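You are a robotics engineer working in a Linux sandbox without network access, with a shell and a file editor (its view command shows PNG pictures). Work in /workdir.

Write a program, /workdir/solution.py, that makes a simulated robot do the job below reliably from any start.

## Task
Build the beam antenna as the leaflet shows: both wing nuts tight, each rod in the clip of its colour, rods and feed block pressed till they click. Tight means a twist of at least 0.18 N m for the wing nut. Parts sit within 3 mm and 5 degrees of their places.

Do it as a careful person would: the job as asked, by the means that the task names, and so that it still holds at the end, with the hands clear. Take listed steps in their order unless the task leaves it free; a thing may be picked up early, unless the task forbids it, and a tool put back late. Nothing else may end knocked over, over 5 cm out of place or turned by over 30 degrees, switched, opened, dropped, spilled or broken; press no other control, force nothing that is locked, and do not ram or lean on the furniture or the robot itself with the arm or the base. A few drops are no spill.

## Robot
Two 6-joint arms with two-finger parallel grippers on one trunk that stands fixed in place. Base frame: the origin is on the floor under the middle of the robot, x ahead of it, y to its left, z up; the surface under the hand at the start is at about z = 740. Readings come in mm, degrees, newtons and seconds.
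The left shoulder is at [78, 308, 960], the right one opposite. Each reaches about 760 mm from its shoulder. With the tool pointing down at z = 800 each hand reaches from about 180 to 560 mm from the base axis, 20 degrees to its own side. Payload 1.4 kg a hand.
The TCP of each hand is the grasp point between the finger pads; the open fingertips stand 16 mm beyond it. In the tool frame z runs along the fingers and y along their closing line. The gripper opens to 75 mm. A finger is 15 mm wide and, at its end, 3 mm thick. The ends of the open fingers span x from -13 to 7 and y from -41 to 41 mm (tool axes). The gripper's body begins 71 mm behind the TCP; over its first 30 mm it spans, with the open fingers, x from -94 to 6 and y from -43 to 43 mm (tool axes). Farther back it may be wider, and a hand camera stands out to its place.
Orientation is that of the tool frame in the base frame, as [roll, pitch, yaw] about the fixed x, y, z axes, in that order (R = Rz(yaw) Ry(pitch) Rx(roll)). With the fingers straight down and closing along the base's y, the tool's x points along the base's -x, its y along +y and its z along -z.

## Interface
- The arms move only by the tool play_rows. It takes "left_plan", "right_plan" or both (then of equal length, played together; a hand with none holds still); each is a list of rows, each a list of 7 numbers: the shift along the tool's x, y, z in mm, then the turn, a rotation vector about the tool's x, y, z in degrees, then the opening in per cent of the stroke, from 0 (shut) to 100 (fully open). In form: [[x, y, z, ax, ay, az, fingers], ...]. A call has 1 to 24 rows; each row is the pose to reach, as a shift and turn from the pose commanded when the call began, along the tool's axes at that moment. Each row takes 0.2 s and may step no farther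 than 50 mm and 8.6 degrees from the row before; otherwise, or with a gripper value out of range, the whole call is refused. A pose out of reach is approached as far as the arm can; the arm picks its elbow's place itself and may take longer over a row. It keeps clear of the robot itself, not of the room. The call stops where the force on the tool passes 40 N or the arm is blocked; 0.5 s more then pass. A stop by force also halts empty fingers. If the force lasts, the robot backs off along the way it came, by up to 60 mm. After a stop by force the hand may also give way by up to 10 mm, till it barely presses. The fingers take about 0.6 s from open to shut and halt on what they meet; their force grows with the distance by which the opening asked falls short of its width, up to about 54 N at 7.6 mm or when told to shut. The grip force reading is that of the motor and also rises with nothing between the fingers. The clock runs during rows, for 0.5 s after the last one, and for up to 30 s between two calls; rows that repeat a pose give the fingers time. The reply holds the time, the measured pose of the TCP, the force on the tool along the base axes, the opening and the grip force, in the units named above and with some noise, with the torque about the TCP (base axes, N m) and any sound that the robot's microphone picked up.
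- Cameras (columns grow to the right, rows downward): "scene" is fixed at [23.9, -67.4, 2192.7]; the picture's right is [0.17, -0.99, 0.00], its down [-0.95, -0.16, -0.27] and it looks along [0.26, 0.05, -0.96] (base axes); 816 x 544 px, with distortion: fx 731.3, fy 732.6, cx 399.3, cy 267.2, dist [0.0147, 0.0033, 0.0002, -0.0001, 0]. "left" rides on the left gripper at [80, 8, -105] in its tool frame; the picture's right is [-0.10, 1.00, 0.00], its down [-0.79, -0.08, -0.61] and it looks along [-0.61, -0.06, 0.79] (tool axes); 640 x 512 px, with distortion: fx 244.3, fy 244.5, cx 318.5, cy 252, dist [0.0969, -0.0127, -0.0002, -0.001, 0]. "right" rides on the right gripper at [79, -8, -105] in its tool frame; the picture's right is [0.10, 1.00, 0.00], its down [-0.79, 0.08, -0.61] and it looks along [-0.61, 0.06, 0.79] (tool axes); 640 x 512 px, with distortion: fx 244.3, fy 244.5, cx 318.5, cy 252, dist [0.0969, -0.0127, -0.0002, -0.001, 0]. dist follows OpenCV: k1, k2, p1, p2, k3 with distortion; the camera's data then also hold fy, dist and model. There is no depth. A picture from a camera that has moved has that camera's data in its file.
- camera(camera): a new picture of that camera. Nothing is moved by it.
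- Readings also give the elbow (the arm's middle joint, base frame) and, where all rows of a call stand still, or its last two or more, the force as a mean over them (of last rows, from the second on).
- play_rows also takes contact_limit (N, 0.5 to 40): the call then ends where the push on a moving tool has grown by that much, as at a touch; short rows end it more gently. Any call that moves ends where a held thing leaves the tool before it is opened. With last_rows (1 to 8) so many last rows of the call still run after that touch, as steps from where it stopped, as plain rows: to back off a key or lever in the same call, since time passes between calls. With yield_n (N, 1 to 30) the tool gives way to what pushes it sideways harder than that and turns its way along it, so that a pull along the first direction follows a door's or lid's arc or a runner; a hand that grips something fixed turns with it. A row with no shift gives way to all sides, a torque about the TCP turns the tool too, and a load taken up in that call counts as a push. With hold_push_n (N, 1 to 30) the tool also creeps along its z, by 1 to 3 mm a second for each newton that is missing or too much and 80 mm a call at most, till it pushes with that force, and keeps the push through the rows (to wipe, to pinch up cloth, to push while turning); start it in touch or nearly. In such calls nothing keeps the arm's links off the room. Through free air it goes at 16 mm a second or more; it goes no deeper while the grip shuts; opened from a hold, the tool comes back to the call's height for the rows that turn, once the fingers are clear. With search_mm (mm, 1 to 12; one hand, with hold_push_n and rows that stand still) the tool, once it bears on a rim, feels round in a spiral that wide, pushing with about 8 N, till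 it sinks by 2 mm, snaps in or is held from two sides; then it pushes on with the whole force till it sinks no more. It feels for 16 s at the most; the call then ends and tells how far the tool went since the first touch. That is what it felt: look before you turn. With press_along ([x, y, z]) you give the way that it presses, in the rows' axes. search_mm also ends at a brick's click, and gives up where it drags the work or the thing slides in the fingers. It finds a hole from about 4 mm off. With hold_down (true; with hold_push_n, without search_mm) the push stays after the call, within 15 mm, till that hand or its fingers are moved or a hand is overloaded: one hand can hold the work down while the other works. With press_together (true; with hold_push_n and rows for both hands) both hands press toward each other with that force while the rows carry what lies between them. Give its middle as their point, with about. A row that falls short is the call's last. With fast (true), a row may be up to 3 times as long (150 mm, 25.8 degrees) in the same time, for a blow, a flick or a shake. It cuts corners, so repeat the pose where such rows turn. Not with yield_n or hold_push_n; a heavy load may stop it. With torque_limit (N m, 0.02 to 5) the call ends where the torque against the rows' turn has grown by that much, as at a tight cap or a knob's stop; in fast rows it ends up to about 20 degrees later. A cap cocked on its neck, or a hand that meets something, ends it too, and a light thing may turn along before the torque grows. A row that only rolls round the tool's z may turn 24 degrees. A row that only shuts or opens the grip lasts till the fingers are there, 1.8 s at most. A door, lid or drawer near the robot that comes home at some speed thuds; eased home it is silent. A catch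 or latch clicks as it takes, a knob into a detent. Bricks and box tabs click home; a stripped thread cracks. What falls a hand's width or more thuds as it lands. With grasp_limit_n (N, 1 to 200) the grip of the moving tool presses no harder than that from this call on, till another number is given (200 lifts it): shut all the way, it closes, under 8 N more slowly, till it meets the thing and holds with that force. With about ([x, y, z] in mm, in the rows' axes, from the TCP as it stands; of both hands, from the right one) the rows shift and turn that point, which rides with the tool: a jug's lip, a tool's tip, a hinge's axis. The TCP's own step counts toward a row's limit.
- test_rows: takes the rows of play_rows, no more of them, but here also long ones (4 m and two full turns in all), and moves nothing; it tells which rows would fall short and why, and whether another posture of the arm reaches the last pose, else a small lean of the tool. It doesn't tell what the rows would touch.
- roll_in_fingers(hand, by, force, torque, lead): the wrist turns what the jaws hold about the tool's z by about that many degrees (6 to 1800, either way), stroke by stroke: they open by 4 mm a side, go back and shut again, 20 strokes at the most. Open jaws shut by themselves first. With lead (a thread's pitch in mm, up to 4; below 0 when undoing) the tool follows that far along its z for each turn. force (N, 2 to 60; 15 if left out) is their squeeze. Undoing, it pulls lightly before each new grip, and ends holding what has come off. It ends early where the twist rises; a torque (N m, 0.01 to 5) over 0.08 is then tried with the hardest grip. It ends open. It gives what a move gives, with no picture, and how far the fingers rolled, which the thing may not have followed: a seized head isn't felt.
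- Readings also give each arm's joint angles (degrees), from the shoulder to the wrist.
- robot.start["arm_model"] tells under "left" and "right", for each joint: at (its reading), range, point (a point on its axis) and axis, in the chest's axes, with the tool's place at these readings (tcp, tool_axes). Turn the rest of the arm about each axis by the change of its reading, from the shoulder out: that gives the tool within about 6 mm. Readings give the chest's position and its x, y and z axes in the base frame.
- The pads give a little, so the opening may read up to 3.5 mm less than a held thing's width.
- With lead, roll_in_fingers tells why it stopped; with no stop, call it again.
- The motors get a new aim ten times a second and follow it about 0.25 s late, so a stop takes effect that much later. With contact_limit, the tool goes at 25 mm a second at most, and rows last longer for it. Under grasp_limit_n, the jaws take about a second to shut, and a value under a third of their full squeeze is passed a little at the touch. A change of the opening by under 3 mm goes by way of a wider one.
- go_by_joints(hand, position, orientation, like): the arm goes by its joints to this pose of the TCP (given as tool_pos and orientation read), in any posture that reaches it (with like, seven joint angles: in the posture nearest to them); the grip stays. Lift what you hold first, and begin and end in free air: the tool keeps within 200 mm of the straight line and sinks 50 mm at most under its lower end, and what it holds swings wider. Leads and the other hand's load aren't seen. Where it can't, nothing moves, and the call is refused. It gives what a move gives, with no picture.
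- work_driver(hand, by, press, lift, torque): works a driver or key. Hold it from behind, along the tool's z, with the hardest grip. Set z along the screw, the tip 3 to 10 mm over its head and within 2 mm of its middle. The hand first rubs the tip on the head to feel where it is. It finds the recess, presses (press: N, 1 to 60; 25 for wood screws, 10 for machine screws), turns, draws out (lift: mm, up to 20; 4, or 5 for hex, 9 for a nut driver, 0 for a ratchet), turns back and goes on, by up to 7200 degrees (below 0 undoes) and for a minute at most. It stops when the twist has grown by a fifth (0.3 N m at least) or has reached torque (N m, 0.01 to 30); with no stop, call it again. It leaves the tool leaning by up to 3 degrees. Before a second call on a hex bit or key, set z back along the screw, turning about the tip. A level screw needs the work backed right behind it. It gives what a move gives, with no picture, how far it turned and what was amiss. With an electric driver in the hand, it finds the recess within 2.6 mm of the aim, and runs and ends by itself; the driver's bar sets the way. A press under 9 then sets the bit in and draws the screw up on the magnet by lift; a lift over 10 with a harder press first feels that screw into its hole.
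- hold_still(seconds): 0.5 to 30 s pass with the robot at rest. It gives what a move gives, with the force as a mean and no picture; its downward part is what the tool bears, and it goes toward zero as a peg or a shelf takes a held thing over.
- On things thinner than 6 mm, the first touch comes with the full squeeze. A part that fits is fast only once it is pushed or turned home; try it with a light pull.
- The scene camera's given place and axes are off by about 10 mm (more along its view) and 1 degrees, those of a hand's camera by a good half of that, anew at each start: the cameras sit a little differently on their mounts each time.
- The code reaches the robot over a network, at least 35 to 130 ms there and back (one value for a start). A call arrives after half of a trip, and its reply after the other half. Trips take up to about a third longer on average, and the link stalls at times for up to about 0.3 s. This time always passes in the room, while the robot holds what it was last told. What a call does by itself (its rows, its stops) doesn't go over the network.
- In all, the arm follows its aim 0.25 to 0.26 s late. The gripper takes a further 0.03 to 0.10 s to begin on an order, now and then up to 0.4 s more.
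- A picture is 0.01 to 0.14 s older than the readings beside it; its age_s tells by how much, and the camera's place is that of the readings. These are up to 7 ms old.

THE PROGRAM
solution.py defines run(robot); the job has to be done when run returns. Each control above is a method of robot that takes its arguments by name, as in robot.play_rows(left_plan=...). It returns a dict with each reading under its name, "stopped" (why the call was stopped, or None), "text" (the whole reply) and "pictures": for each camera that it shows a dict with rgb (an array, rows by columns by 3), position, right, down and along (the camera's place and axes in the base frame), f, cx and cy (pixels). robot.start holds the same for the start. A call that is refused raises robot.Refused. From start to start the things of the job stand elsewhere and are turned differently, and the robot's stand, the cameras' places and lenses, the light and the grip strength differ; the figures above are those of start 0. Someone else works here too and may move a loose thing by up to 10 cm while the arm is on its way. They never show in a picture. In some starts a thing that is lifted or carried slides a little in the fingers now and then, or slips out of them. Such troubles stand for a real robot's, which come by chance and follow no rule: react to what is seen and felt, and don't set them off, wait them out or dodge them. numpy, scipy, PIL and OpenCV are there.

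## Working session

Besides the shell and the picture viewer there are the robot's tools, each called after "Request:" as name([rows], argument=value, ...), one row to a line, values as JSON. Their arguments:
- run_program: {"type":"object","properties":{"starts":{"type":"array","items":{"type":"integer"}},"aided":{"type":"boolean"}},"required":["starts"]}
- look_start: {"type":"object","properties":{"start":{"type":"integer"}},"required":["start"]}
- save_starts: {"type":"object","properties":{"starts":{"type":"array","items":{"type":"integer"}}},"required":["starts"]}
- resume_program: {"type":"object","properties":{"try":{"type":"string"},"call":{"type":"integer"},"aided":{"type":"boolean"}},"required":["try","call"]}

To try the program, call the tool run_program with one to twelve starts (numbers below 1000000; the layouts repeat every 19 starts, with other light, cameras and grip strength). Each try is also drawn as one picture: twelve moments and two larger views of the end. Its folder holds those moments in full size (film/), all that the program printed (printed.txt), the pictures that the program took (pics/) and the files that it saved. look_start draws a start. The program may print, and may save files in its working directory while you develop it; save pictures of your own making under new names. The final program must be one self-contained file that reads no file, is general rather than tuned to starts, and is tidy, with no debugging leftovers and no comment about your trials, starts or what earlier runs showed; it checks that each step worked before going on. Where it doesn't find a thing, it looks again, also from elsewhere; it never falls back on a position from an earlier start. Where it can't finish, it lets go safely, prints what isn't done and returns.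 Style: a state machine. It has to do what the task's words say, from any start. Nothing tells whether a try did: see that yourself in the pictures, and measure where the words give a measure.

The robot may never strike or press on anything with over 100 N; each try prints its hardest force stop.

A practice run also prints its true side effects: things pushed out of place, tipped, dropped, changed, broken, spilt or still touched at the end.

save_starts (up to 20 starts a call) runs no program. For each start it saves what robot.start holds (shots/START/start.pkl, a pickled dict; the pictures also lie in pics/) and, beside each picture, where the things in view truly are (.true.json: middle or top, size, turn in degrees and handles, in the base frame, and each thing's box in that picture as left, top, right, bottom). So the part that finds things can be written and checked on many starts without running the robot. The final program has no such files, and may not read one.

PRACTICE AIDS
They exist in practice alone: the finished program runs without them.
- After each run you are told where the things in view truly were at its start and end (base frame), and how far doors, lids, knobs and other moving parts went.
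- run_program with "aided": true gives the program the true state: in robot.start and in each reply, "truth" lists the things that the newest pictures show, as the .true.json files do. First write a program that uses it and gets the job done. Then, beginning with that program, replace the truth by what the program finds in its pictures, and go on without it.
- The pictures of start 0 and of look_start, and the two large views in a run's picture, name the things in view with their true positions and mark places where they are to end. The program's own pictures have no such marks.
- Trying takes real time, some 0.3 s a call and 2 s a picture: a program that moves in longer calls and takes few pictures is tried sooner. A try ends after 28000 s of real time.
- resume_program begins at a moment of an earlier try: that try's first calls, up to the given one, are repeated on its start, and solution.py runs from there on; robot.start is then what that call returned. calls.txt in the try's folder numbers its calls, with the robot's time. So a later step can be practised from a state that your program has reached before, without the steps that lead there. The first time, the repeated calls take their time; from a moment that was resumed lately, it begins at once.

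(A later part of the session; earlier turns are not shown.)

```bash
cd /workdir; ls; cat solution.py; cat stub.py; cat dev/stress.py; wc -l src/*.py
```

```text
build.py
dev
out
pics
runs
shots
solution.py
src
start0
stub.py
v
import sys; sys.path.insert(0,'/workdir/dev'); from stress import stress; run=stress()
import sys; sys.path.insert(0,'/workdir/dev'); from drive import driver; run=driver()
"""stress test: lets parts fall on purpose while they are carried; skips the tightening; needs aided for the truth"""
import drive, exp
from drive import *
def stress(chance=.7,low=.1,skip=True):
    def run(robot):
        s=int(os.getcwd().split('start')[-1]); rng=np.random.default_rng(s); S=dict(armed=None,cut=None,done=set(),truth={},missed=collections.Counter())
        class R2(Rec):
            def play_rows(R,**k):
                call=Rec.__getattr__(R,'play_rows')
                if S['cut'] is None: return call(**k)
                key=[a for a in k if a.endswith('_plan')][0]; rows=np.array(k[key]); n=min(int(S['cut']*(len(rows)-2)),len(rows)-3); S['cut']=None
                rows=rows[:n+3]; rows[n:,6]=min(100,(R.builder.arm.opening+22)/.75); r=call(**{key:rows.tolist()})
                if not r['stopped']: r=call(**{key:[[0]*7]*3})
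                R.log('   DROP',R.builder.name,'row',n); r=dict(r); r['stopped']='test drop'; return r
            def camera(R,**k):
                r=Rec.__getattr__(R,'camera')(**k); return r
        R=R2(robot); install(R); from truth import layout
        R.origin=layout(s)[1]
        travel,carry_,survey,tighten=Arm.travel,Builder.carry,Builder.survey,Builder.tighten
        def t(self,path,pace=.8,opening=None,rest=1):
            if S['armed'] is not None and pace==.85 and self.load: S['cut'],S['armed']=S['armed'],None
            travel(self,path,pace,opening,rest)
        def c(self):
            if self.name not in S['done']:
                S['done'].add(self.name)
                if rng.random()<chance: S['armed']=rng.uniform(low,1.05)
            try: return carry_(self)
            finally: S['armed']=None
        def sv(self):
            miss=[n for n in self.todo if n not in self.bench.loose]
            if not self.counts['survey'] or not miss: return survey(self)
            n=miss[0]; S['missed'][n]+=1; R.log('   MISSED',n,truth_of(R,n)); R.events.append(f'{R.n}:MISSED {n}')
            if S['missed'][n]%2: self.counts['survey']=1; return survey(self)
            k=n.split()[0]; T=[t for _,_,r in R.calls[::-1] for t in r.get('truth',[]) if k in t['name']]
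            known=[carry(P,shape_of(m).middle) for m,P in [*self.bench.loose.items(),*((m,self.bench.boom@P) for m,P in self.bench.mounted.items())]]
            T=[t for t in T[:6] if min([99]+[norm(np.array(t['centre'])-R.origin-p) for p in known])>5] or T
            t=T[0]; p=np.array(t['centre'])-R.origin; R.log('   HELP',n,p,t['yaw'],t['tilt'],t['foot_top_z']); R.events.append(f'{R.n}:HELP {n}')
            if p[2]<730: raise StopIteration
            vs=[v for sw in(0,50,-50) if (v:=self.scan(np.array([*p[:2],MAT]),880,sw))]; sh=shape_of(n); best=[]
            for i in range(700):
                P=shift(p)@turn(rng.uniform(0,360)*Z)@turn(t['tilt']*Y)@turn(rng.uniform(0,360)*Z)@shift(-sh.middle)
                while abs(np.ptp(carry(P,sh.cloud)[:,2])-np.ptp(t['foot_top_z']))>8 and rng.random()>.01: P=shift(p)@turn(rng.uniform(0,360)*Z)@turn(t['tilt']*Y)@turn(rng.uniform(0,360)*Z)@shift(-sh.middle)
                best.append(fit(sh,P,vs[:2],[.7,.7,.7,5,5,5],(8,3),self.bench.things(),most=90)[:2])
            P,f=max(best,key=lambda r:r[1]); R.log('   HELPED',f,P.ravel().round(3).tolist())
            self.bench.loose[n],self.doubts[n]=P,spread(1.2,1.2,.8,2.5,2.5,2); self.hints.pop(n,None); self.counts['survey']=1; self.counts['seek',n]=0
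            return State.CHOOSE
        def ti(self):
            self.arm.rise(); self.follow_nut(self.arm.look()); self.bench.mount(self.name,inverse(self.bench.boom)@self.bench.loose[self.name]); self.threading=None
            return State.CHOOSE
        Arm.travel,Builder.carry,Builder.survey=t,c,sv
        if skip: Builder.tighten=ti
        try:
            b=R.builder=Builder(R); b.counts['trouble']=-12; b.run()
        except StopIteration: print('stopped')
        except Exception: R.log(traceback.format_exc()); print(traceback.format_exc()[-400:])
        R.save(); print('cpu',round(time.process_time()),'MB',resource.getrusage(0).ru_maxrss//1024,*[e for e in R.events if 'test drop' not in e and ':L ' not in e][:8],sep=' ')
    return run
   100 src/a_geometry.py
   155 src/b_shapes.py
   209 src/c_views.py
   147 src/d_things.py
   184 src/e_chain.py
   181 src/f_board.py
   296 src/f_parts.py
   352 src/g_arm.py
   386 src/h_route.py
   689 src/i_job.py
  2699 total
```

```bash
cd /workdir; cat src/i_job.py
```

```text
# ---------------------------------------------------------------------------- the job

RIMS = {"rod": 8.6, "feed": 7.2, "bracket": STUD_TOP - BOOM_TOP}
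FEELING = (0, 0, 0, 0.6, 0.8, 1, 1.2, 1.4, 1.6, 1.8, 2, 2.2)
PITCH, AMPLE_TWIST = 1.05, 0.42


class State(enum.Enum):
    LOCATE = "find the board"
    SURVEY = "look over the bench"
    SEEK = "look for a missing part"
    CHOOSE = "choose the next move"
    PICK = "pick a part up"
    CARRY = "carry it"
    PUT_DOWN = "put it down for a better grip"
    INSERT = "set it in its place"
    PRESS = "press it home"
    START_NUT = "start a nut on its stud"
    TIGHTEN = "turn the nut by one stroke"
    INSPECT = "check the finished antenna"
    RECOVER = "get clear after a mishap"
    FINISH = "let go and draw back"
    DONE = "done"


def at_rest(name, pose):
    """A seen pose made exact if the part plainly stands or lies flat, and the doubt about it."""
    kind = kind_of(name)
    core = carry(pose, CORES[kind])
    for down in (-Z, X, -X) if kind in ("rod", "feed") else (-Z,):
        down = pose[:3, :3] @ down
        level = turn(angle(down, -Z) * unit(cross(down, -Z)), core) @ pose
        flat = angle(down, -Z) < 6.5 and (kind != "rod" or abs(angle(pose[:3, 1], Z) - 90) < 3)
        if flat and abs(laid(kind, level)[2, 3] - level[2, 3]) < 1.6:
            return laid(kind, level), spread(1.2, 1.2, 0.2, 0.6, 0.6, 2)
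    return pose, spread(1.2, 1.2, 0.8, 2.5, 2.5, 2)


def gap(A, B):
    """How far two poses are apart, a degree counting like a millimetre."""
    off = difference(A, B)
    return norm(off[:3]) + norm(off[3:])


def aligned(held, grasp, share):
    """A part's pose in the tool frame once the closing fingers have centred it, and turned it by this share."""
    line, point = held[:3, :3] @ grasp[:3, 1], carry(held @ grasp, (0, 0, 12))
    return shift(0, -point[1], 0) @ turn(share * angle(line, Y) * unit(cross(line, Y)), point) @ held


def turning(pose, degrees, axis):
    """The poses of a hand that turns a nut clockwise by each of these angles."""
    return np.array([shift(0, 0, -PITCH * a / 360) @ turn(-a * Z, axis) @ pose for a in degrees])


def stroke_length(arm, tool, axis, opening, obstacles):
    """How far the hand can turn a nut from this pose."""
    angles = np.arange(0, 216, 5)
    tools = turning(tool, angles, axis)
    joints = arm.solve(tools)
    free = (arm.chain.room(joints) > 4) & (arm.room(shift(0, 0, RISE) @ tools) > 1)
    free[1:] &= abs(np.diff(joints, axis=0)).max(1) < 30
    count = np.argmin(np.r_[free, False])
    if count:
        free[:count:2] = obstacles.clearance(tools[:count:2], hand_balls(round(opening))) > 1
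    return 5 * (np.argmin(np.r_[free, False]) - 1)


class Builder:
    """The state machine. Each state is a method that does one step, checks it, and names the next state."""

    def __init__(self, robot):
        self.robot, self.bench = robot, Bench()
        self.arms = [Arm(robot, side, self.bench) for side in ("left", "right")]
        self.grasps = {kind: Grasps(kind, self.arms) for kind in RESTS}
        self.arm, self.name = self.arms[0], None
        self.route = self.plan = self.goal = self.origin = self.grip_doubt = self.threading = None
        self.doubts, self.hints, self.views, self.avoided = {}, {}, [], []
        self.aside, self.taps = np.zeros(6), 0
        self.counts, self.shunned = collections.Counter(), collections.defaultdict(list)
        self.problem, self.inspected = None, False

    def run(self, state=State.LOCATE):
        while state is not State.DONE:
            note("STATE", state, self)
            try:
                state = getattr(self, state.name.lower())()
            except (Trouble, self.robot.Refused) as trouble:
                note("TROUBLE", trouble)
                self.problem = f"{trouble} (step: {state.value})"
                if state is State.PICK:
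                    self.shunned[self.name].append(self.plan)
                elif self.arm.load and self.goal is not None:
                    self.avoided.append(self.goal)
                state = State.RECOVER if self.again("trouble", 30) else State.DONE if state is State.FINISH else State.FINISH
        if self.todo:
            print(f"Not done: {', '.join(self.todo)}. Last problem: {self.problem}.")
        else:
            print("The antenna is built.")

    # ------------------------------------------------------------------ helpers

    @property
    def todo(self):
        return [name for name in ORDER if name not in self.bench.mounted]

    def again(self, what, most):
        """Counts one more try at something, and tells whether that is still within bounds."""
        self.counts[what] += 1
        return self.counts[what] <= most

    def use(self, arm):
        """Changes over to this arm. Its aim is given anew, since a stop of the other arm resets it too."""
        if arm is not self.arm:
            self.arm.park()
            self.arm, arm.aim_known = arm, False

    def give_up(self, problem):
        self.problem = problem
        return State.FINISH

    def lose(self, name, near):
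        """Forgets where a part is, but for the point near which it was last."""
        note("LOST", name, near)
        self.bench.loose.pop(name, None)
        self.hints[name], self.threading = np.array([*near[:2], MAT]), None
        return State.SEEK

    def scan(self, target, height, swing=0, second=False):
        """Takes a picture of a point with the nearer hand, or with the other one if it can."""
        arms = sorted(self.arms, key=lambda arm: norm(arm.base - target) - 60 * (arm is self.arm), reverse=second)
        for arm in arms:
            if (joints := arm.viewpoint(target, height, swing)) is not None and norm(arm.base - target) < 700 + 300 * (not second):
                self.use(arm)
                arm.transit(joints, 10)
                self.views = self.views[-17:] + [arm.look()]
                return self.views[-1]
        return None

    def recognise_parts(self, area, least=None):
        """Enters the missing parts that the latest pictures show. Gives the spots that deserve a closer look."""
        missing = [name for name in self.todo if name not in self.bench.loose]
        found, doubtful = find_parts(self.views, missing, self.bench, area)
        for name, seen in found.items():
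            note("seen", name, seen.score, seen.margin, carry(seen.pose, shape_of(name).middle), angle(seen.pose[:3, 2], Z))
            if seen.sure or least and seen.score > least:
                self.bench.loose[name], self.doubts[name] = at_rest(name, seen.pose)
            else:
                self.hints[name] = seen.pose[:3, 3]
        return doubtful

    def follow(self, name, view, play=(0.5, 0.5, 0.1, 0.3, 0.3, 1)):
        """Finds a loose part anew near its known pose. Tells whether it is still there."""
        shape, pose, others = shape_of(name), self.bench.loose[name], self.bench.things(name)
        doubt = self.doubts[name] + spread(*play)
        near, found, remaining = refine(shape, pose, view, doubt, others)
        moved, score = search(shape, pose, view, 4 * doubt + spread(4, 4, 0.3, 1, 1, 6), others, 1 if found > 0.7 else 6)
        note("follow", name, found, score, difference(near, pose), difference(moved, pose))
        if score > found + 0.08:
            near, found, remaining = refine(shape, moved, view, doubt + spread(2, 2, 0, 0, 0, 2), others)
        if found > 0.45:
            self.bench.loose[name], self.doubts[name] = near, remaining
        return found > 0.45

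    def exposure(self, tool):
        """How much of the part at hand the camera would see with the tool at this pose."""
        eye, name = (tool @ self.arm.calibration.mount)[:3, 3], self.name
        return exposure(shape_of(name), self.bench.loose[name], eye, self.bench.things(name))

    def lookout(self, tool):
        """The lowest pose over this one from which the camera has a good view of the part at hand."""
        heights = np.array([0, 25, 50, 80])
        poses = np.array([shift(0, 0, height) @ tool for height in heights])
        merits = np.minimum([self.exposure(pose) for pose in poses], 0.8) - heights / 400
        return poses[np.argmax(merits * (self.arm.room(poses) > 0))]

    def watch_load(self, view):
        """Measures how the part sits in the fingers. Gives how far it has slid, or raises Trouble if it is gone."""
        arm, shape, held = self.arm, shape_of(self.name), self.arm.load[1]
        view = arm.close_up(view)
        kept, found, _ = refine(shape, held, view, self.grip_doubt)
        slid, score = search(shape, held, view, spread(4, 0.4, 4, 0.7, 8, 0.7), starts=2 if found > 0.7 else 8)
        if score < 0.5:
            slid, score = max((slid, score), search(shape, held, view, spread(9, 1, 9, 4, 30, 4), starts=40), key=lambda r: r[1])
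        note("load", found, score, arm.opening, difference(kept, held), difference(slid, held))
        if arm.opening < 0.7 or max(found, score) < 0.3 and arm.opening < max(1.5, self.plan.width - 4):
            arm.load = None
            raise Trouble(f"the {self.name} slipped out of the fingers")
        if score > max(found + 0.07 + 0.01 * gap(slid @ shift(shape.middle), held @ shift(shape.middle)), 0.45):
            kept, _, self.grip_doubt = refine(shape, slid, view, spread(2, 0.3, 2, 0.5, 4, 0.5))
        arm.load = self.name, kept
        return gap(kept @ shift(shape.middle), held @ shift(shape.middle))

    def over_seat(self, height, aside):
        """The tool's pose that puts the held part at this height over its seat, and this far aside."""
        return shift(0, 0, height) @ nudge(self.bench.boom @ self.goal, aside) @ inverse(self.arm.load[1])

    def miss(self):
        """How far a new picture shows the held part to be from its seat."""
        self.arm.look(learn=False)
        return difference(self.arm.pose @ self.arm.load[1], self.bench.boom @ self.goal)

    def lower(self, rim, depth):
        """Lowers the held part toward its seat. Gives how far off it ends, or None if it needs carrying anew.

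        Each time the aim allows for how far the part has missed so far; later aims also feel round the place.
        """
        arm, self.taps = self.arm, self.taps + 1
        if self.taps > 12:
            self.avoided += [self.goal] * 4
            self.shunned[self.name].append(self.plan)
            return None
        feel = np.array([np.cos(2.4 * self.taps), np.sin(2.4 * self.taps), 0, 0, 0, 0]) * FEELING[self.taps - 1]
        if self.taps == 1 and self.watch_load(arm.look()) > 6:
            return None
        arm.slide(self.over_seat(rim + 8, self.aside + feel), 0.2, rest=2)
        if self.watch_load(arm.look()) > 6:
            return None
        arm.slide(self.over_seat(depth, self.aside + feel), 0.07, via=[self.over_seat(rim + 3, self.aside + feel)])
        off = self.miss()
        note("tap", self.taps, self.aside[[0, 1, 5]], feel[:2], off, arm.force, arm.clicked)
        self.aside = np.clip(self.aside - 0.55 * (off - feel) * [1, 1, 0, 0, 0, 1], -4, 4)
        return off

    def offset(self, name, seat, view):
        """How far a picture shows a part to be from a pose in the boom's frame. None if it is not there."""
        shape, pose = shape_of(name), self.bench.boom @ seat
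        others = [(shape_of(key), self.bench.boom @ place) for key, place in self.bench.mounted.items() if key != name]
        seen, found = search(shape, pose, view, spread(0.7, 0.7, 3, 2, 2, 2), [(BOOM, self.bench.boom), *others], 4)
        note("offset", name, found, difference(seen, pose))
        return difference(seen, pose) if found > 0.45 else None

    # ------------------------------------------------------------------ states

    def locate(self):
        start, views = self.robot.start, []
        for camera, picture in start["pictures"].items():
            views.append(View(picture))
            if camera != "scene":
                hide_hand(views[-1], read_pose(start, camera), start[camera + "_grip_width"], 14)
        stand = find_stand(views)
        for arm in self.arms:
            arm.calibration = Calibration(arm.chain, stand, arm.mount)
            arm.study_fingers([start["pictures"][arm.side]], arm.opening)
            arm.look(start["pictures"][arm.side])
        for arm in sorted(self.arms, key=lambda arm: -arm.sign * start[arm.side + "_tool_pos"][1]):
            arm.jump(arm.parking)
        return State.SURVEY

    def survey(self):
        """Looks over the whole bench with both hands, which also teaches each where it truly is."""
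        middle, swing = np.mean([arm.base[1] for arm in self.arms]), (0, 40, -40)[self.counts["survey"] % 3]
        if not self.again("survey", 5):
            return self.give_up("a part could not be found")
        self.views = []
        for arm in self.arms:
            self.use(arm)
            rows = [y for y in (400, 240, 80, -80, -240, -400) if (y - middle) * arm.sign > 0][::arm.sign]
            for x, opening, row in ((-150, 45, rows), (70, 10, rows[::-1])):
                pictures = []
                for y in row:
                    if (joints := arm.viewpoint(np.array([x, y, MAT]), 885, swing)) is not None:
                        arm.transit(joints, opening)
                        pictures.append(arm.picture())
                        if y == row[-1] and self.counts["survey"] == 1:
                            arm.study_fingers(pictures, arm.opening)
                        self.views.append(arm.look(pictures[-1]))
        if not all(arm.calibration.sights for arm in self.arms):
            self.problem = "the work board could not be found"
            return State.SURVEY
        doubtful = self.recognise_parts(AREA)
        for name in self.todo:
            if name not in self.bench.loose and name not in self.hints and doubtful:
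                self.hints[name] = doubtful.pop(0)
        return State.SEEK

    def seek(self):
        """Looks closely where a missing part may be, then round that place, then everywhere."""
        missing = [name for name in self.todo if name not in self.bench.loose]
        hinted = [name for name in missing if name in self.hints]
        if not hinted:
            needed = missing and (missing[0] == self.todo[0] or self.counts["survey"] < 2)
            return State.SURVEY if needed else State.CHOOSE
        name, near = hinted[0], self.hints[hinted[0]]
        if not self.again(("seek", name), 12):
            return self.give_up(f"the {name} could not be found")
        area = np.clip([near[:2] - 150, near[:2] + 150], *AREA)
        for height, least, looks in (
                (865, None, [(0, 0, 0, False), (0, 0, 55, False)]),
                (865, None, [(-70, 70, 0, False), (70, 70, -30, False), (70, -70, 0, False), (-70, -70, 30, False)]),
                (835, 0.5, [(0, 0, -55, False), (0, 0, 20, False), (0, 0, 0, True)])):
            for x, y, swing, second in looks:
                target = (near if x else self.hints[name]) + [x, y, 0]
< truncated lines 296-391 >
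...       arm, plan, shape = self.arm, self.plan, shape_of(self.name)
        skew = angle(plan.before[:3, 1], plan.after[:3, 1])
        hide_hand(view, view.tool, arm.opening, 1)
        doubt = self.doubts[self.name] + spread(0.3, 0.5, 0.3, 1.5, 1, 1.5, axes=view.tool)
        doubt += spread(1, 0.5, 1, 4, 5, 4, axes=view.tool) * (skew / 15) ** 2
        starts = [view.tool @ aligned(inverse(view.tool) @ self.origin, plan.after, share)
                  for share in ((1, 0.7, 0.35, 0) if skew > 4 else (1,))]
        others = self.bench.things(self.name)
        pose, found, remaining = max((refine(shape, start, view, doubt, others) for start in starts), key=lambda r: r[1])
        moved, score = search(shape, pose, view, spread(3, 1, 3, 5, 10, 5, axes=view.tool), others, 1 if found > 0.65 else 12)
        note("grip", arm.opening, found, score, difference(pose, self.origin), difference(moved, pose))
        if score > found + 0.1:
            pose, found, remaining = refine(shape, moved, view, 4 * doubt, others)
        if self.exposure(view.tool) < 0.5:
            pose, remaining = starts[0], 4 * doubt
        elif found < 0.4:
            return False
        if not max(1, plan.width - 4) < arm.opening < plan.width + 1.5 + skew / 2:
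            return False
        axes = np.kron(np.eye(2), view.tool[:3, :3])
        arm.load, self.grip_doubt = (self.name, inverse(view.tool) @ pose), axes.T @ remaining @ axes
        return True

    def carry(self):
        arm, name = self.arm, self.name
        self.watch_load(arm.look())
        held = arm.load[1]
        if self.again("carry", 10):
            impatience = 0.4 + 0.6 * self.counts["put down", name]
            cost, goal, mounting = self.route.destination(arm, held, self.origin, impatience, self.avoided)
        else:
            cost, goal, mounting = self.route.anywhere(arm, held, self.origin, self.avoided)
        if cost == np.inf:
            self.shunned[name].append(self.plan)
            goal, mounting = self.origin, False
        self.goal, self.taps = inverse(self.bench.boom) @ goal if mounting else goal, 0
        self.aside = np.r_[0.8 * unit((goal[:3, 3] - arm.base)[:2]), 0, 0, 0, 0]
        arm.hover(goal @ inverse(held), RISE + 4)
        return State.PUT_DOWN if not mounting else State.START_NUT if kind_of(name) == "nut" else State.INSERT

    def put_down(self):
        arm, name = self.arm, self.name
        if self.watch_load(arm.look()) > 6:
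            return State.CARRY
        held = arm.load[1]
        tool = self.goal @ inverse(held)
        arm.slide(shift(0, 0, 6) @ tool, 0.25, rest=0)
        arm.slide(shift(0, 0, -1.5) @ tool, 0.1)
        note("put", difference(arm.pose, tool), arm.force)
        pose = arm.pose @ held
        arm.let_go(min(STROKE, max(arm.opening, 3) + SPARE_OPENING))
        self.counts["early" if self.route.early else "put down", name] += 1
        self.bench.loose[name], self.doubts[name] = settled(kind_of(name), pose), spread(2, 2, 0.2, 0.6, 0.6, 3)
        self.draw_back()
        return State.CHOOSE if self.follow(name, arm.look()) else self.lose(name, pose[:3, 3])

    def insert(self):
        arm, name, kind = self.arm, self.name, kind_of(self.name)
        if not self.again(("insert", name), 50):
            return self.give_up(f"the {name} would not go into its place")
        rim, arm.clicked = RIMS[kind], False
        if (off := self.lower(rim, 0.5)) is None:
            return State.CARRY
        if off[2] > rim - 2.2 and norm(off[:2]) < 1.5 and kind != "bracket":
            arm.press(arm.pose, 6, arm.load[1][:3, 3])
            off = self.miss()
            note("pushed", off, arm.force, arm.clicked)
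        return State.PRESS if arm.clicked or off[2] < (3 if kind == "bracket" else rim - 2.2) else State.INSERT

    def press(self):
        arm, name, kind = self.arm, self.name, kind_of(self.name)
        point, off = arm.load[1][:3, 3], difference(arm.pose @ arm.load[1], self.bench.boom @ self.goal)
        tool = self.over_seat(0, off.clip(-1, 1) * [1, 1, 0, 0, 0, 0])
        for force in (3,) if kind == "bracket" else (5, 9, 13, 17, 22):
            clicked = arm.clicked
            arm.press(tool, force, point)
            note("press", force, difference(arm.pose @ shift(point), tool @ shift(point)), arm.force, arm.clicked)
            if clicked or arm.clicked and force > 8:
                break
        arm.press(tool, 0, point)
        if kind != "bracket" and not arm.clicked:
            off = self.offset(name, self.goal, arm.look(learn=False))
            if off is not None and off[2] > 3.5:
                return State.INSERT
        arm.let_go(arm.opening + SPARE_OPENING)
        self.bench.mount(name, self.goal)
        arm.back_off()
        off = self.offset(name, self.goal, arm.look())
        if off is not None and abs(off[2]) < 2 and (arm.clicked or kind == "bracket" or abs(off[2]) < 0.8):
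            return State.CHOOSE
        if off is None and arm.clicked:
            return State.CHOOSE
        return self.unseat(name, self.goal, off)

    def unseat(self, name, seat, off):
        """Notes that a part is this far off its seat, or, with None, that it is gone from there."""
        self.bench.mount(name, None)
        if off is None:
            return self.lose(name, seat[:3, 3])
        self.bench.loose[name], self.doubts[name] = nudge(self.bench.boom @ seat, off), spread(1, 1, 1, 2, 2, 2)
        return State.CHOOSE

    def start_nut(self):
        arm, name = self.arm, self.name
        if not self.again(("insert", name), 50):
            return self.give_up(f"the {name} would not start on its stud")
        if (off := self.lower(0, -3.5)) is None:
            return State.CARRY
        if norm(off[:2]) > 1.3 + FEELING[self.taps - 1] / 2 + 0.3 * self.counts["false start", name]:
            return State.START_NUT
        seat = self.bench.boom @ self.goal
        tool, axis = seat @ inverse(arm.load[1]), seat[:3, 3]
        run = max(30, stroke_length(arm, tool, axis, arm.opening + SPARE_OPENING, self.route.now))
        first = min(40, run // 2)
        self.twist(shift(0, 0, -3) @ tool, axis, first)
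        tool = turning(tool, [first], axis)[0]
        note("started", run, difference(arm.pose, tool), arm.force, arm.torque)
        if not self.holds_fast(tool):
            self.counts["false start", name] += 1
            arm.slide(shift(0, 0, RISE) @ tool, 0.2, rest=2)
            return State.CARRY
        self.twist(shift(0, 0, -1) @ tool, axis, run - first)
        self.bench.loose[name], self.threading = turning(seat, [run], axis)[0], name
        arm.let_go(arm.opening + SPARE_OPENING)
        return State.TIGHTEN

    def holds_fast(self, tool):
        """Tries with a light pull, up and to both sides, whether the held nut has caught the thread."""
        arm, places = self.arm, []
        arm.slide(shift(0, 0, 4) @ tool, 0.1, rest=0)
        for side in (7, -7):
            arm.slide(shift(side, 0, 4) @ tool, 0.15)
            places.append((arm.pose @ arm.load[1])[0, 3])
            note("tug", difference(arm.pose, tool), arm.force)
        if places[0] - places[1] > 8:
            return False
        arm.slide(shift(0, 0, -1) @ tool, 0.1, via=[shift(0, 0, 4) @ tool])
        return True

    def twist(self, tool, axis, run):
        """Turns the held nut clockwise. Tells whether the twist rose before the end of the stroke."""
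        path = self.arm.solve(turning(tool, np.r_[2, np.linspace(6, run - 3, run // 8 + 1), run], axis))
        try:
            self.arm.play(path + self.arm.lead(path), torque_limit=0.25)
        except Trouble:
            return True
        return False

    def wring(self, axis):
        """Turns the held nut on in small steps. Tells whether the twist became ample."""
        arm = self.arm
        for tool in turning(arm.pose, range(6, 55, 6), axis):
            joints = arm.solve(tool)
            if arm.chain.room(joints)[0] < -1:
                break
            arm.play([joints[0] + arm.lead(joints)[0]] * 3)
            twist = arm.torque[2] + cross(arm.pose[:3, 3] - axis, arm.force)[2] / 1000
            note("wring", twist, difference(arm.pose, tool), arm.force)
            if twist > AMPLE_TWIST:
                return True
        return False

    def best_stroke(self, nut):
        """The arm, grasp, and length of the next stroke."""
        grasps, obstacles, best = self.grasps["nut"], self.bench.obstacles(self.name), (0, None, None, 0)
        costs = grasps.reach(nut[None])[:, 0]
        costs += grasps.crowding(nut, np.isfinite(costs).any(0) & (abs(grasps.angles) <= 50), obstacles, (RISE,))
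        for a, k in np.argwhere(costs < 3.5):
            arm = self.arms[a]
            run = stroke_length(arm, nut @ grasps.poses[k], nut[:3, 3], grasps.widths[k] + SPARE_OPENING, obstacles)
            score = run * (1 if arm is self.arm else 0.7) * (1 - tilts(grasps.poses[k]) / 200) / (1 + 0.15 * costs[a, k])
            best = max(best, (score, arm, k, run), key=lambda option: option[0])
        return best[1:]

    def tighten(self):
        name, bench, grasps = self.name, self.bench, self.grasps["nut"]
        if not self.again(("stroke", name), 70):
            return self.give_up(f"the {name} would not get tight")
        arm, k, run = self.best_stroke(bench.loose[name])
        if arm is None:
            return self.give_up(f"no hand can turn the {name}")
        if norm((self.arm.pose - bench.loose[name])[:3, 3]) < 35:
            self.arm.rise(RISE - 4, 0.5)
        self.use(arm)
        grasp, opening = grasps.poses[k], grasps.widths[k] + SPARE_OPENING
        expected = bench.loose[name]
        arm.hover(expected @ grasp, RISE - 4, opening)
        if not self.follow_nut(arm.look()):
            if not self.find_nut():
                return self.lose(name, expected[:3, 3])
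            if gap(bench.loose[name], expected) > 12:
                return State.TIGHTEN
            self.use(arm)
            arm.hover(bench.loose[name] @ grasp, RISE - 4, opening)
            arm.look()
        nut = bench.loose[name]
        tool, axis = nut @ grasp, nut[:3, 3]
        if angle(nut[:3, 0], expected[:3, 0]) > 3.5:
            planned, run = run, stroke_length(arm, tool, axis, opening, bench.obstacles(name))
            if run < max(10, planned / 2):
                return State.TIGHTEN
        arm.slide(tool, 0.3, rest=0)
        arm.settle(tool, 1.3, 2, (0, 0, 12))
        note("stroke", arm.side, run, grasps.angles[k], difference(tool, arm.pose))
        arm.grip(0)
        tight = False
        if abs(arm.opening + 1 - grasps.widths[k]) < 3.5:
            before = arm.pose
            tight = self.twist(shift(0, 0, -0.7) @ tool, axis, run) and self.wring(axis)
            turned = (heading(before[:3, 1]) - heading(arm.pose[:3, 1]) + 30) % 360 - 30
            note("turned", turned, tight, arm.reply["stopped"], arm.force, arm.torque)
            bench.loose[name] = turning(nut, [turned], axis)[0]
        arm.let_go(opening)
        if not tight:
            return State.TIGHTEN
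        arm.rise()
        if not self.follow_nut(arm.look()) and not self.find_nut():
            return self.lose(name, axis)
        seat = inverse(bench.boom) @ bench.loose[name]
        if seat[2, 3] > NUT_SEAT + 2.2:
            self.problem = f"the {name} jams above its seat"
            return State.TIGHTEN if self.again(("jam", name), 2) else State.FINISH
        bench.mount(name, seat)
        self.threading = None
        return State.CHOOSE

    def follow_nut(self, view):
        """Finds how high the nut sits on its stud and how it is turned. Tells whether it is there."""
        name, bench = self.name, self.bench
        nut = bench.loose[name]
        nut = shift(*carry(bench.boom, seats(name)[0][:3, 3])[:2], nut[2, 3]) @ turn(heading(nut[:3, 0]) * Z)
        shape, others = SHAPES["nut"], bench.things(name)
        seen, found = search(shape, nut, view, spread(0.4, 0.4, 0.4, 0.3, 0.3, 6), others)
        note("nut", found, seen[2, 3], difference(seen, nut))
        if found < 0.55:
            other, score = search(shape, nut, view, spread(0.4, 0.4, 1.5, 0.3, 0.3, 50), others, 16)
            note("nut?", score, other[2, 3], difference(other, nut))
            seen, found = (other, score) if score > found + 0.06 else (seen, found)
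        if found > 0.44:
            bench.loose[name] = shift(*nut[:2, 3], seen[2, 3]) @ turn(heading(seen[:3, 0]) * Z)
        return found > 0.44

    def find_nut(self):
        """Looks for the nut on its stud from several sides."""
        for swing in (0, 50, -50):
            if (view := self.scan(self.bench.loose[self.name][:3, 3], 860, swing)) and self.follow_nut(view):
                return True
        return False

    def inspect(self):
        """Looks at every part once more, from other sides if need be. One that is off its seat is taken up again."""
        bench, view = self.bench, None
        for name, seat in sorted(bench.mounted.items(), key=lambda item: item[1][1, 3]):
            offsets = []
            for swing in (None, 0, 50, -50):
                view = view if swing is None else self.scan(seat[:3, 3], 880, swing)
                if view and norm((view.tool - seat)[:2, 3]) < 130 and (off := self.offset(name, seat, view)) is not None:
                    offsets.append(off)
                    if norm(off[:3]) < 2 and norm(off[3:]) < 4.5:
                        break
            else:
                off = np.median(offsets, axis=0) if offsets else None
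                if off is None or kind_of(name) in ("rod", "feed") and off[2] > 1.5:
                    self.problem = f"the {name} is not in its place"
                    return self.unseat(name, seat, off)
        self.inspected = True
        return State.FINISH

    def recover(self):
        arm, name = self.arm, self.name
        if arm.load and arm.opening < self.plan.width - 4:
            arm.load = None
        if arm.load:
            arm.lift_out()
            return State.CARRY
        near = arm.pose[:3, 3]
        if arm.pose[2, 3] < 850:
            arm.grip(min(STROKE, max(arm.asked, arm.opening + SPARE_OPENING * (arm.asked < 1))))
            arm.back_off()
        if self.threading:
            return State.TIGHTEN
        if name in self.todo and name not in self.bench.loose and name not in self.hints:
            return self.lose(name, near)
        return State.CHOOSE if self.counts["survey"] else State.SURVEY

    def finish(self):
        if self.arm.load and self.again("put back", 1):
            arm, tool = self.arm, self.origin @ inverse(self.arm.load[1])
            arm.approach(shift(0, 0, 8) @ tool)
            arm.slide(tool, 0.1)
            arm.let_go(arm.opening + SPARE_OPENING)
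            arm.back_off()
        for arm in self.arms:
            arm.park()
        return State.DONE


def run(robot):
    Builder(robot).run()
```

```bash
cd /workdir; sed -n 292,395p src/i_job.py
```

```text
                (865, None, [(-70, 70, 0, False), (70, 70, -30, False), (70, -70, 0, False), (-70, -70, 30, False)]),
                (835, 0.5, [(0, 0, -55, False), (0, 0, 20, False), (0, 0, 0, True)])):
            for x, y, swing, second in looks:
                target = (near if x else self.hints[name]) + [x, y, 0]
                self.scan(np.array([*np.clip(target[:2], *AREA), MAT]), height, swing, second)
            self.recognise_parts(area, least)
            if name in self.bench.loose:
                break
        self.hints = {key: spot for key, spot in self.hints.items() if key != name and key not in self.bench.loose}
        return State.SEEK

    def choose(self):
        """Plans the next pick: the next part, or one that would get out of reach or is in the way."""
        bench, todo = self.bench, self.todo
        self.views = []
        if not todo:
            return State.FINISH if self.inspected else State.INSPECT
        if todo[0] not in bench.loose:
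            return State.SEEK
        for k, name in enumerate(todo[1:], 1):
            if name in bench.loose and self.endangered(name, todo[0]) and self.counts["early", name] < 2:
                if self.take_on(Route(self.grasps[kind_of(name)], bench, name, todo[:k])):
                    return State.PICK
        if self.take_on(Route(self.grasps[kind_of(todo[0])], bench, todo[0])):
            return State.PICK
        ends = bench.loose[todo[0]], bench.boom @ seats(todo[0])[0]
        for name in sorted(bench.loose, key=lambda name: norm((bench.loose[name] - ends[0])[:3, 3]))[1:]:
            pose = bench.loose.pop(name)
            helps = Route(self.grasps[kind_of(todo[0])], bench, todo[0]).pick().cost < np.inf
            bench.loose[name] = pose
            if helps and self.take_on(Route(self.grasps[kind_of(name)], bench, name, todo[:todo.index(name)], pose)):
                return State.PICK
        if self.again(("stuck", todo[0]), 2):
            return self.lose(todo[0], ends[0][:3, 3])
        return self.give_up(f"the {todo[0]} lies where no hand can get at it")

    def endangered(self, name, first):
        """Whether a part is hard to get at, or will be once another one is on the boom."""
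        bench, grasps, pose = self.bench, self.grasps[kind_of(name)], self.bench.loose[name]
        if bench.mounted and norm((pose - bench.boom @ seats(first)[0])[:2, 3]) > 280:
            return False
        later = bench.obstacles(name, upcoming(bench, [first]))
        cost = np.inf if covered(name, pose, later, SKY) else grasps.gripping(pose, later).min()
        return cost > 2 or cost > 0.8 and cost > grasps.gripping(pose, bench.obstacles(name)).min() + 0.8

    def take_on(self, route):
        self.route, self.name, self.plan = route, route.name, route.pick(self.shunned[route.name])
        note("plan", self.name, self.plan.cost, self.plan.arm and self.plan.arm.side, self.plan.width, self.plan.opening, route.early, self.plan.arm and tilts(self.bench.loose[self.name] @ self.plan.before))
        return self.plan.cost < np.inf

    def pick(self):
        arm, plan, name, bench = self.plan.arm, self.plan, self.name, self.bench
        if not self.again(("pick", name), 20):
            return self.give_up(f"the {name} could not be brought to its place")
        self.use(arm)
        planned = bench.loose[name]
        ready = planned @ plan.before @ shift(0, 0, -BACK_OFF)
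        lookout = self.lookout(ready)
        arm.approach(lookout, plan.opening)
        if not self.follow(name, arm.look()):
            self.shunned[name].append(plan)
            return self.lose(name, planned[:3, 3])
        self.origin, goal = bench.loose[name], bench.loose[name] @ plan.before
        off = difference(goal, planned @ plan.before)
        expected, strain = arm.strain(np.array([planned @ plan.before, goal]))
        if norm(off[:3]) > 4 or norm(off[3:]) > 8 or strain > expected + 0.4 and self.again(("replan", name), 4):
            return State.CHOOSE
        if gap(lookout, ready) > 1:
            arm.slide(ready, rest=2)
            arm.look()
        arm.slide(goal @ shift(0, 0, -19), 0.3, rest=0)
        arm.settle(goal @ shift(0, 0, -19), 1.5, 2, height=3)
        arm.slide(goal, 0.2, rest=0)
        off = arm.settle(goal, 1.0, 5, (0, 0, 12), 1.2)
        note("at grasp", off, arm.force)
        if norm(off[:3]) < 4:
            arm.grip(0, 4)
            if self.measure_grip(arm.look(learn=False)):
                del bench.loose[name]
                self.goal, self.avoided, self.counts["carry"] = None, [], 0
                seat = min(seats(name), key=lambda seat: gap(bench.boom @ seat, self.origin))
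                if kind_of(name) != "nut" and gap(bench.boom @ seat, self.origin) < 18 and self.again(("repress", name), 2):
                    self.goal, self.taps, self.aside, arm.clicked = seat, 0, np.zeros(6), False
                    return State.PRESS
                arm.lift_out()
                return State.CARRY
        self.shunned[name].append(plan)
        arm.let_go(plan.opening)
        self.draw_back()
        return State.CHOOSE if self.follow(name, arm.look(), (2, 2, 0.5, 3, 3, 6)) else self.lose(name, planned[:3, 3])

    def draw_back(self):
        """Takes the open hand off a loose part, to where its camera sees that part."""
        self.arm.back_off()
        if gap(lookout := self.lookout(self.arm.pose), self.arm.pose) > 1:
            self.arm.slide(lookout, rest=2)

    def measure_grip(self, view):
        """Finds how the part sits in the fingers that have just closed on it. Tells whether they hold it."""
        arm, plan, shape = self.arm, self.plan, shape_of(self.name)
        skew = angle(plan.before[:3, 1], plan.after[:3, 1])
        hide_hand(view, view.tool, arm.opening, 1)
        doubt = self.doubts[self.name] + spread(0.3, 0.5, 0.3, 1.5, 1, 1.5, axes=view.tool)
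        doubt += spread(1, 0.5, 1, 4, 5, 4, axes=view.tool) * (skew / 15) ** 2
```

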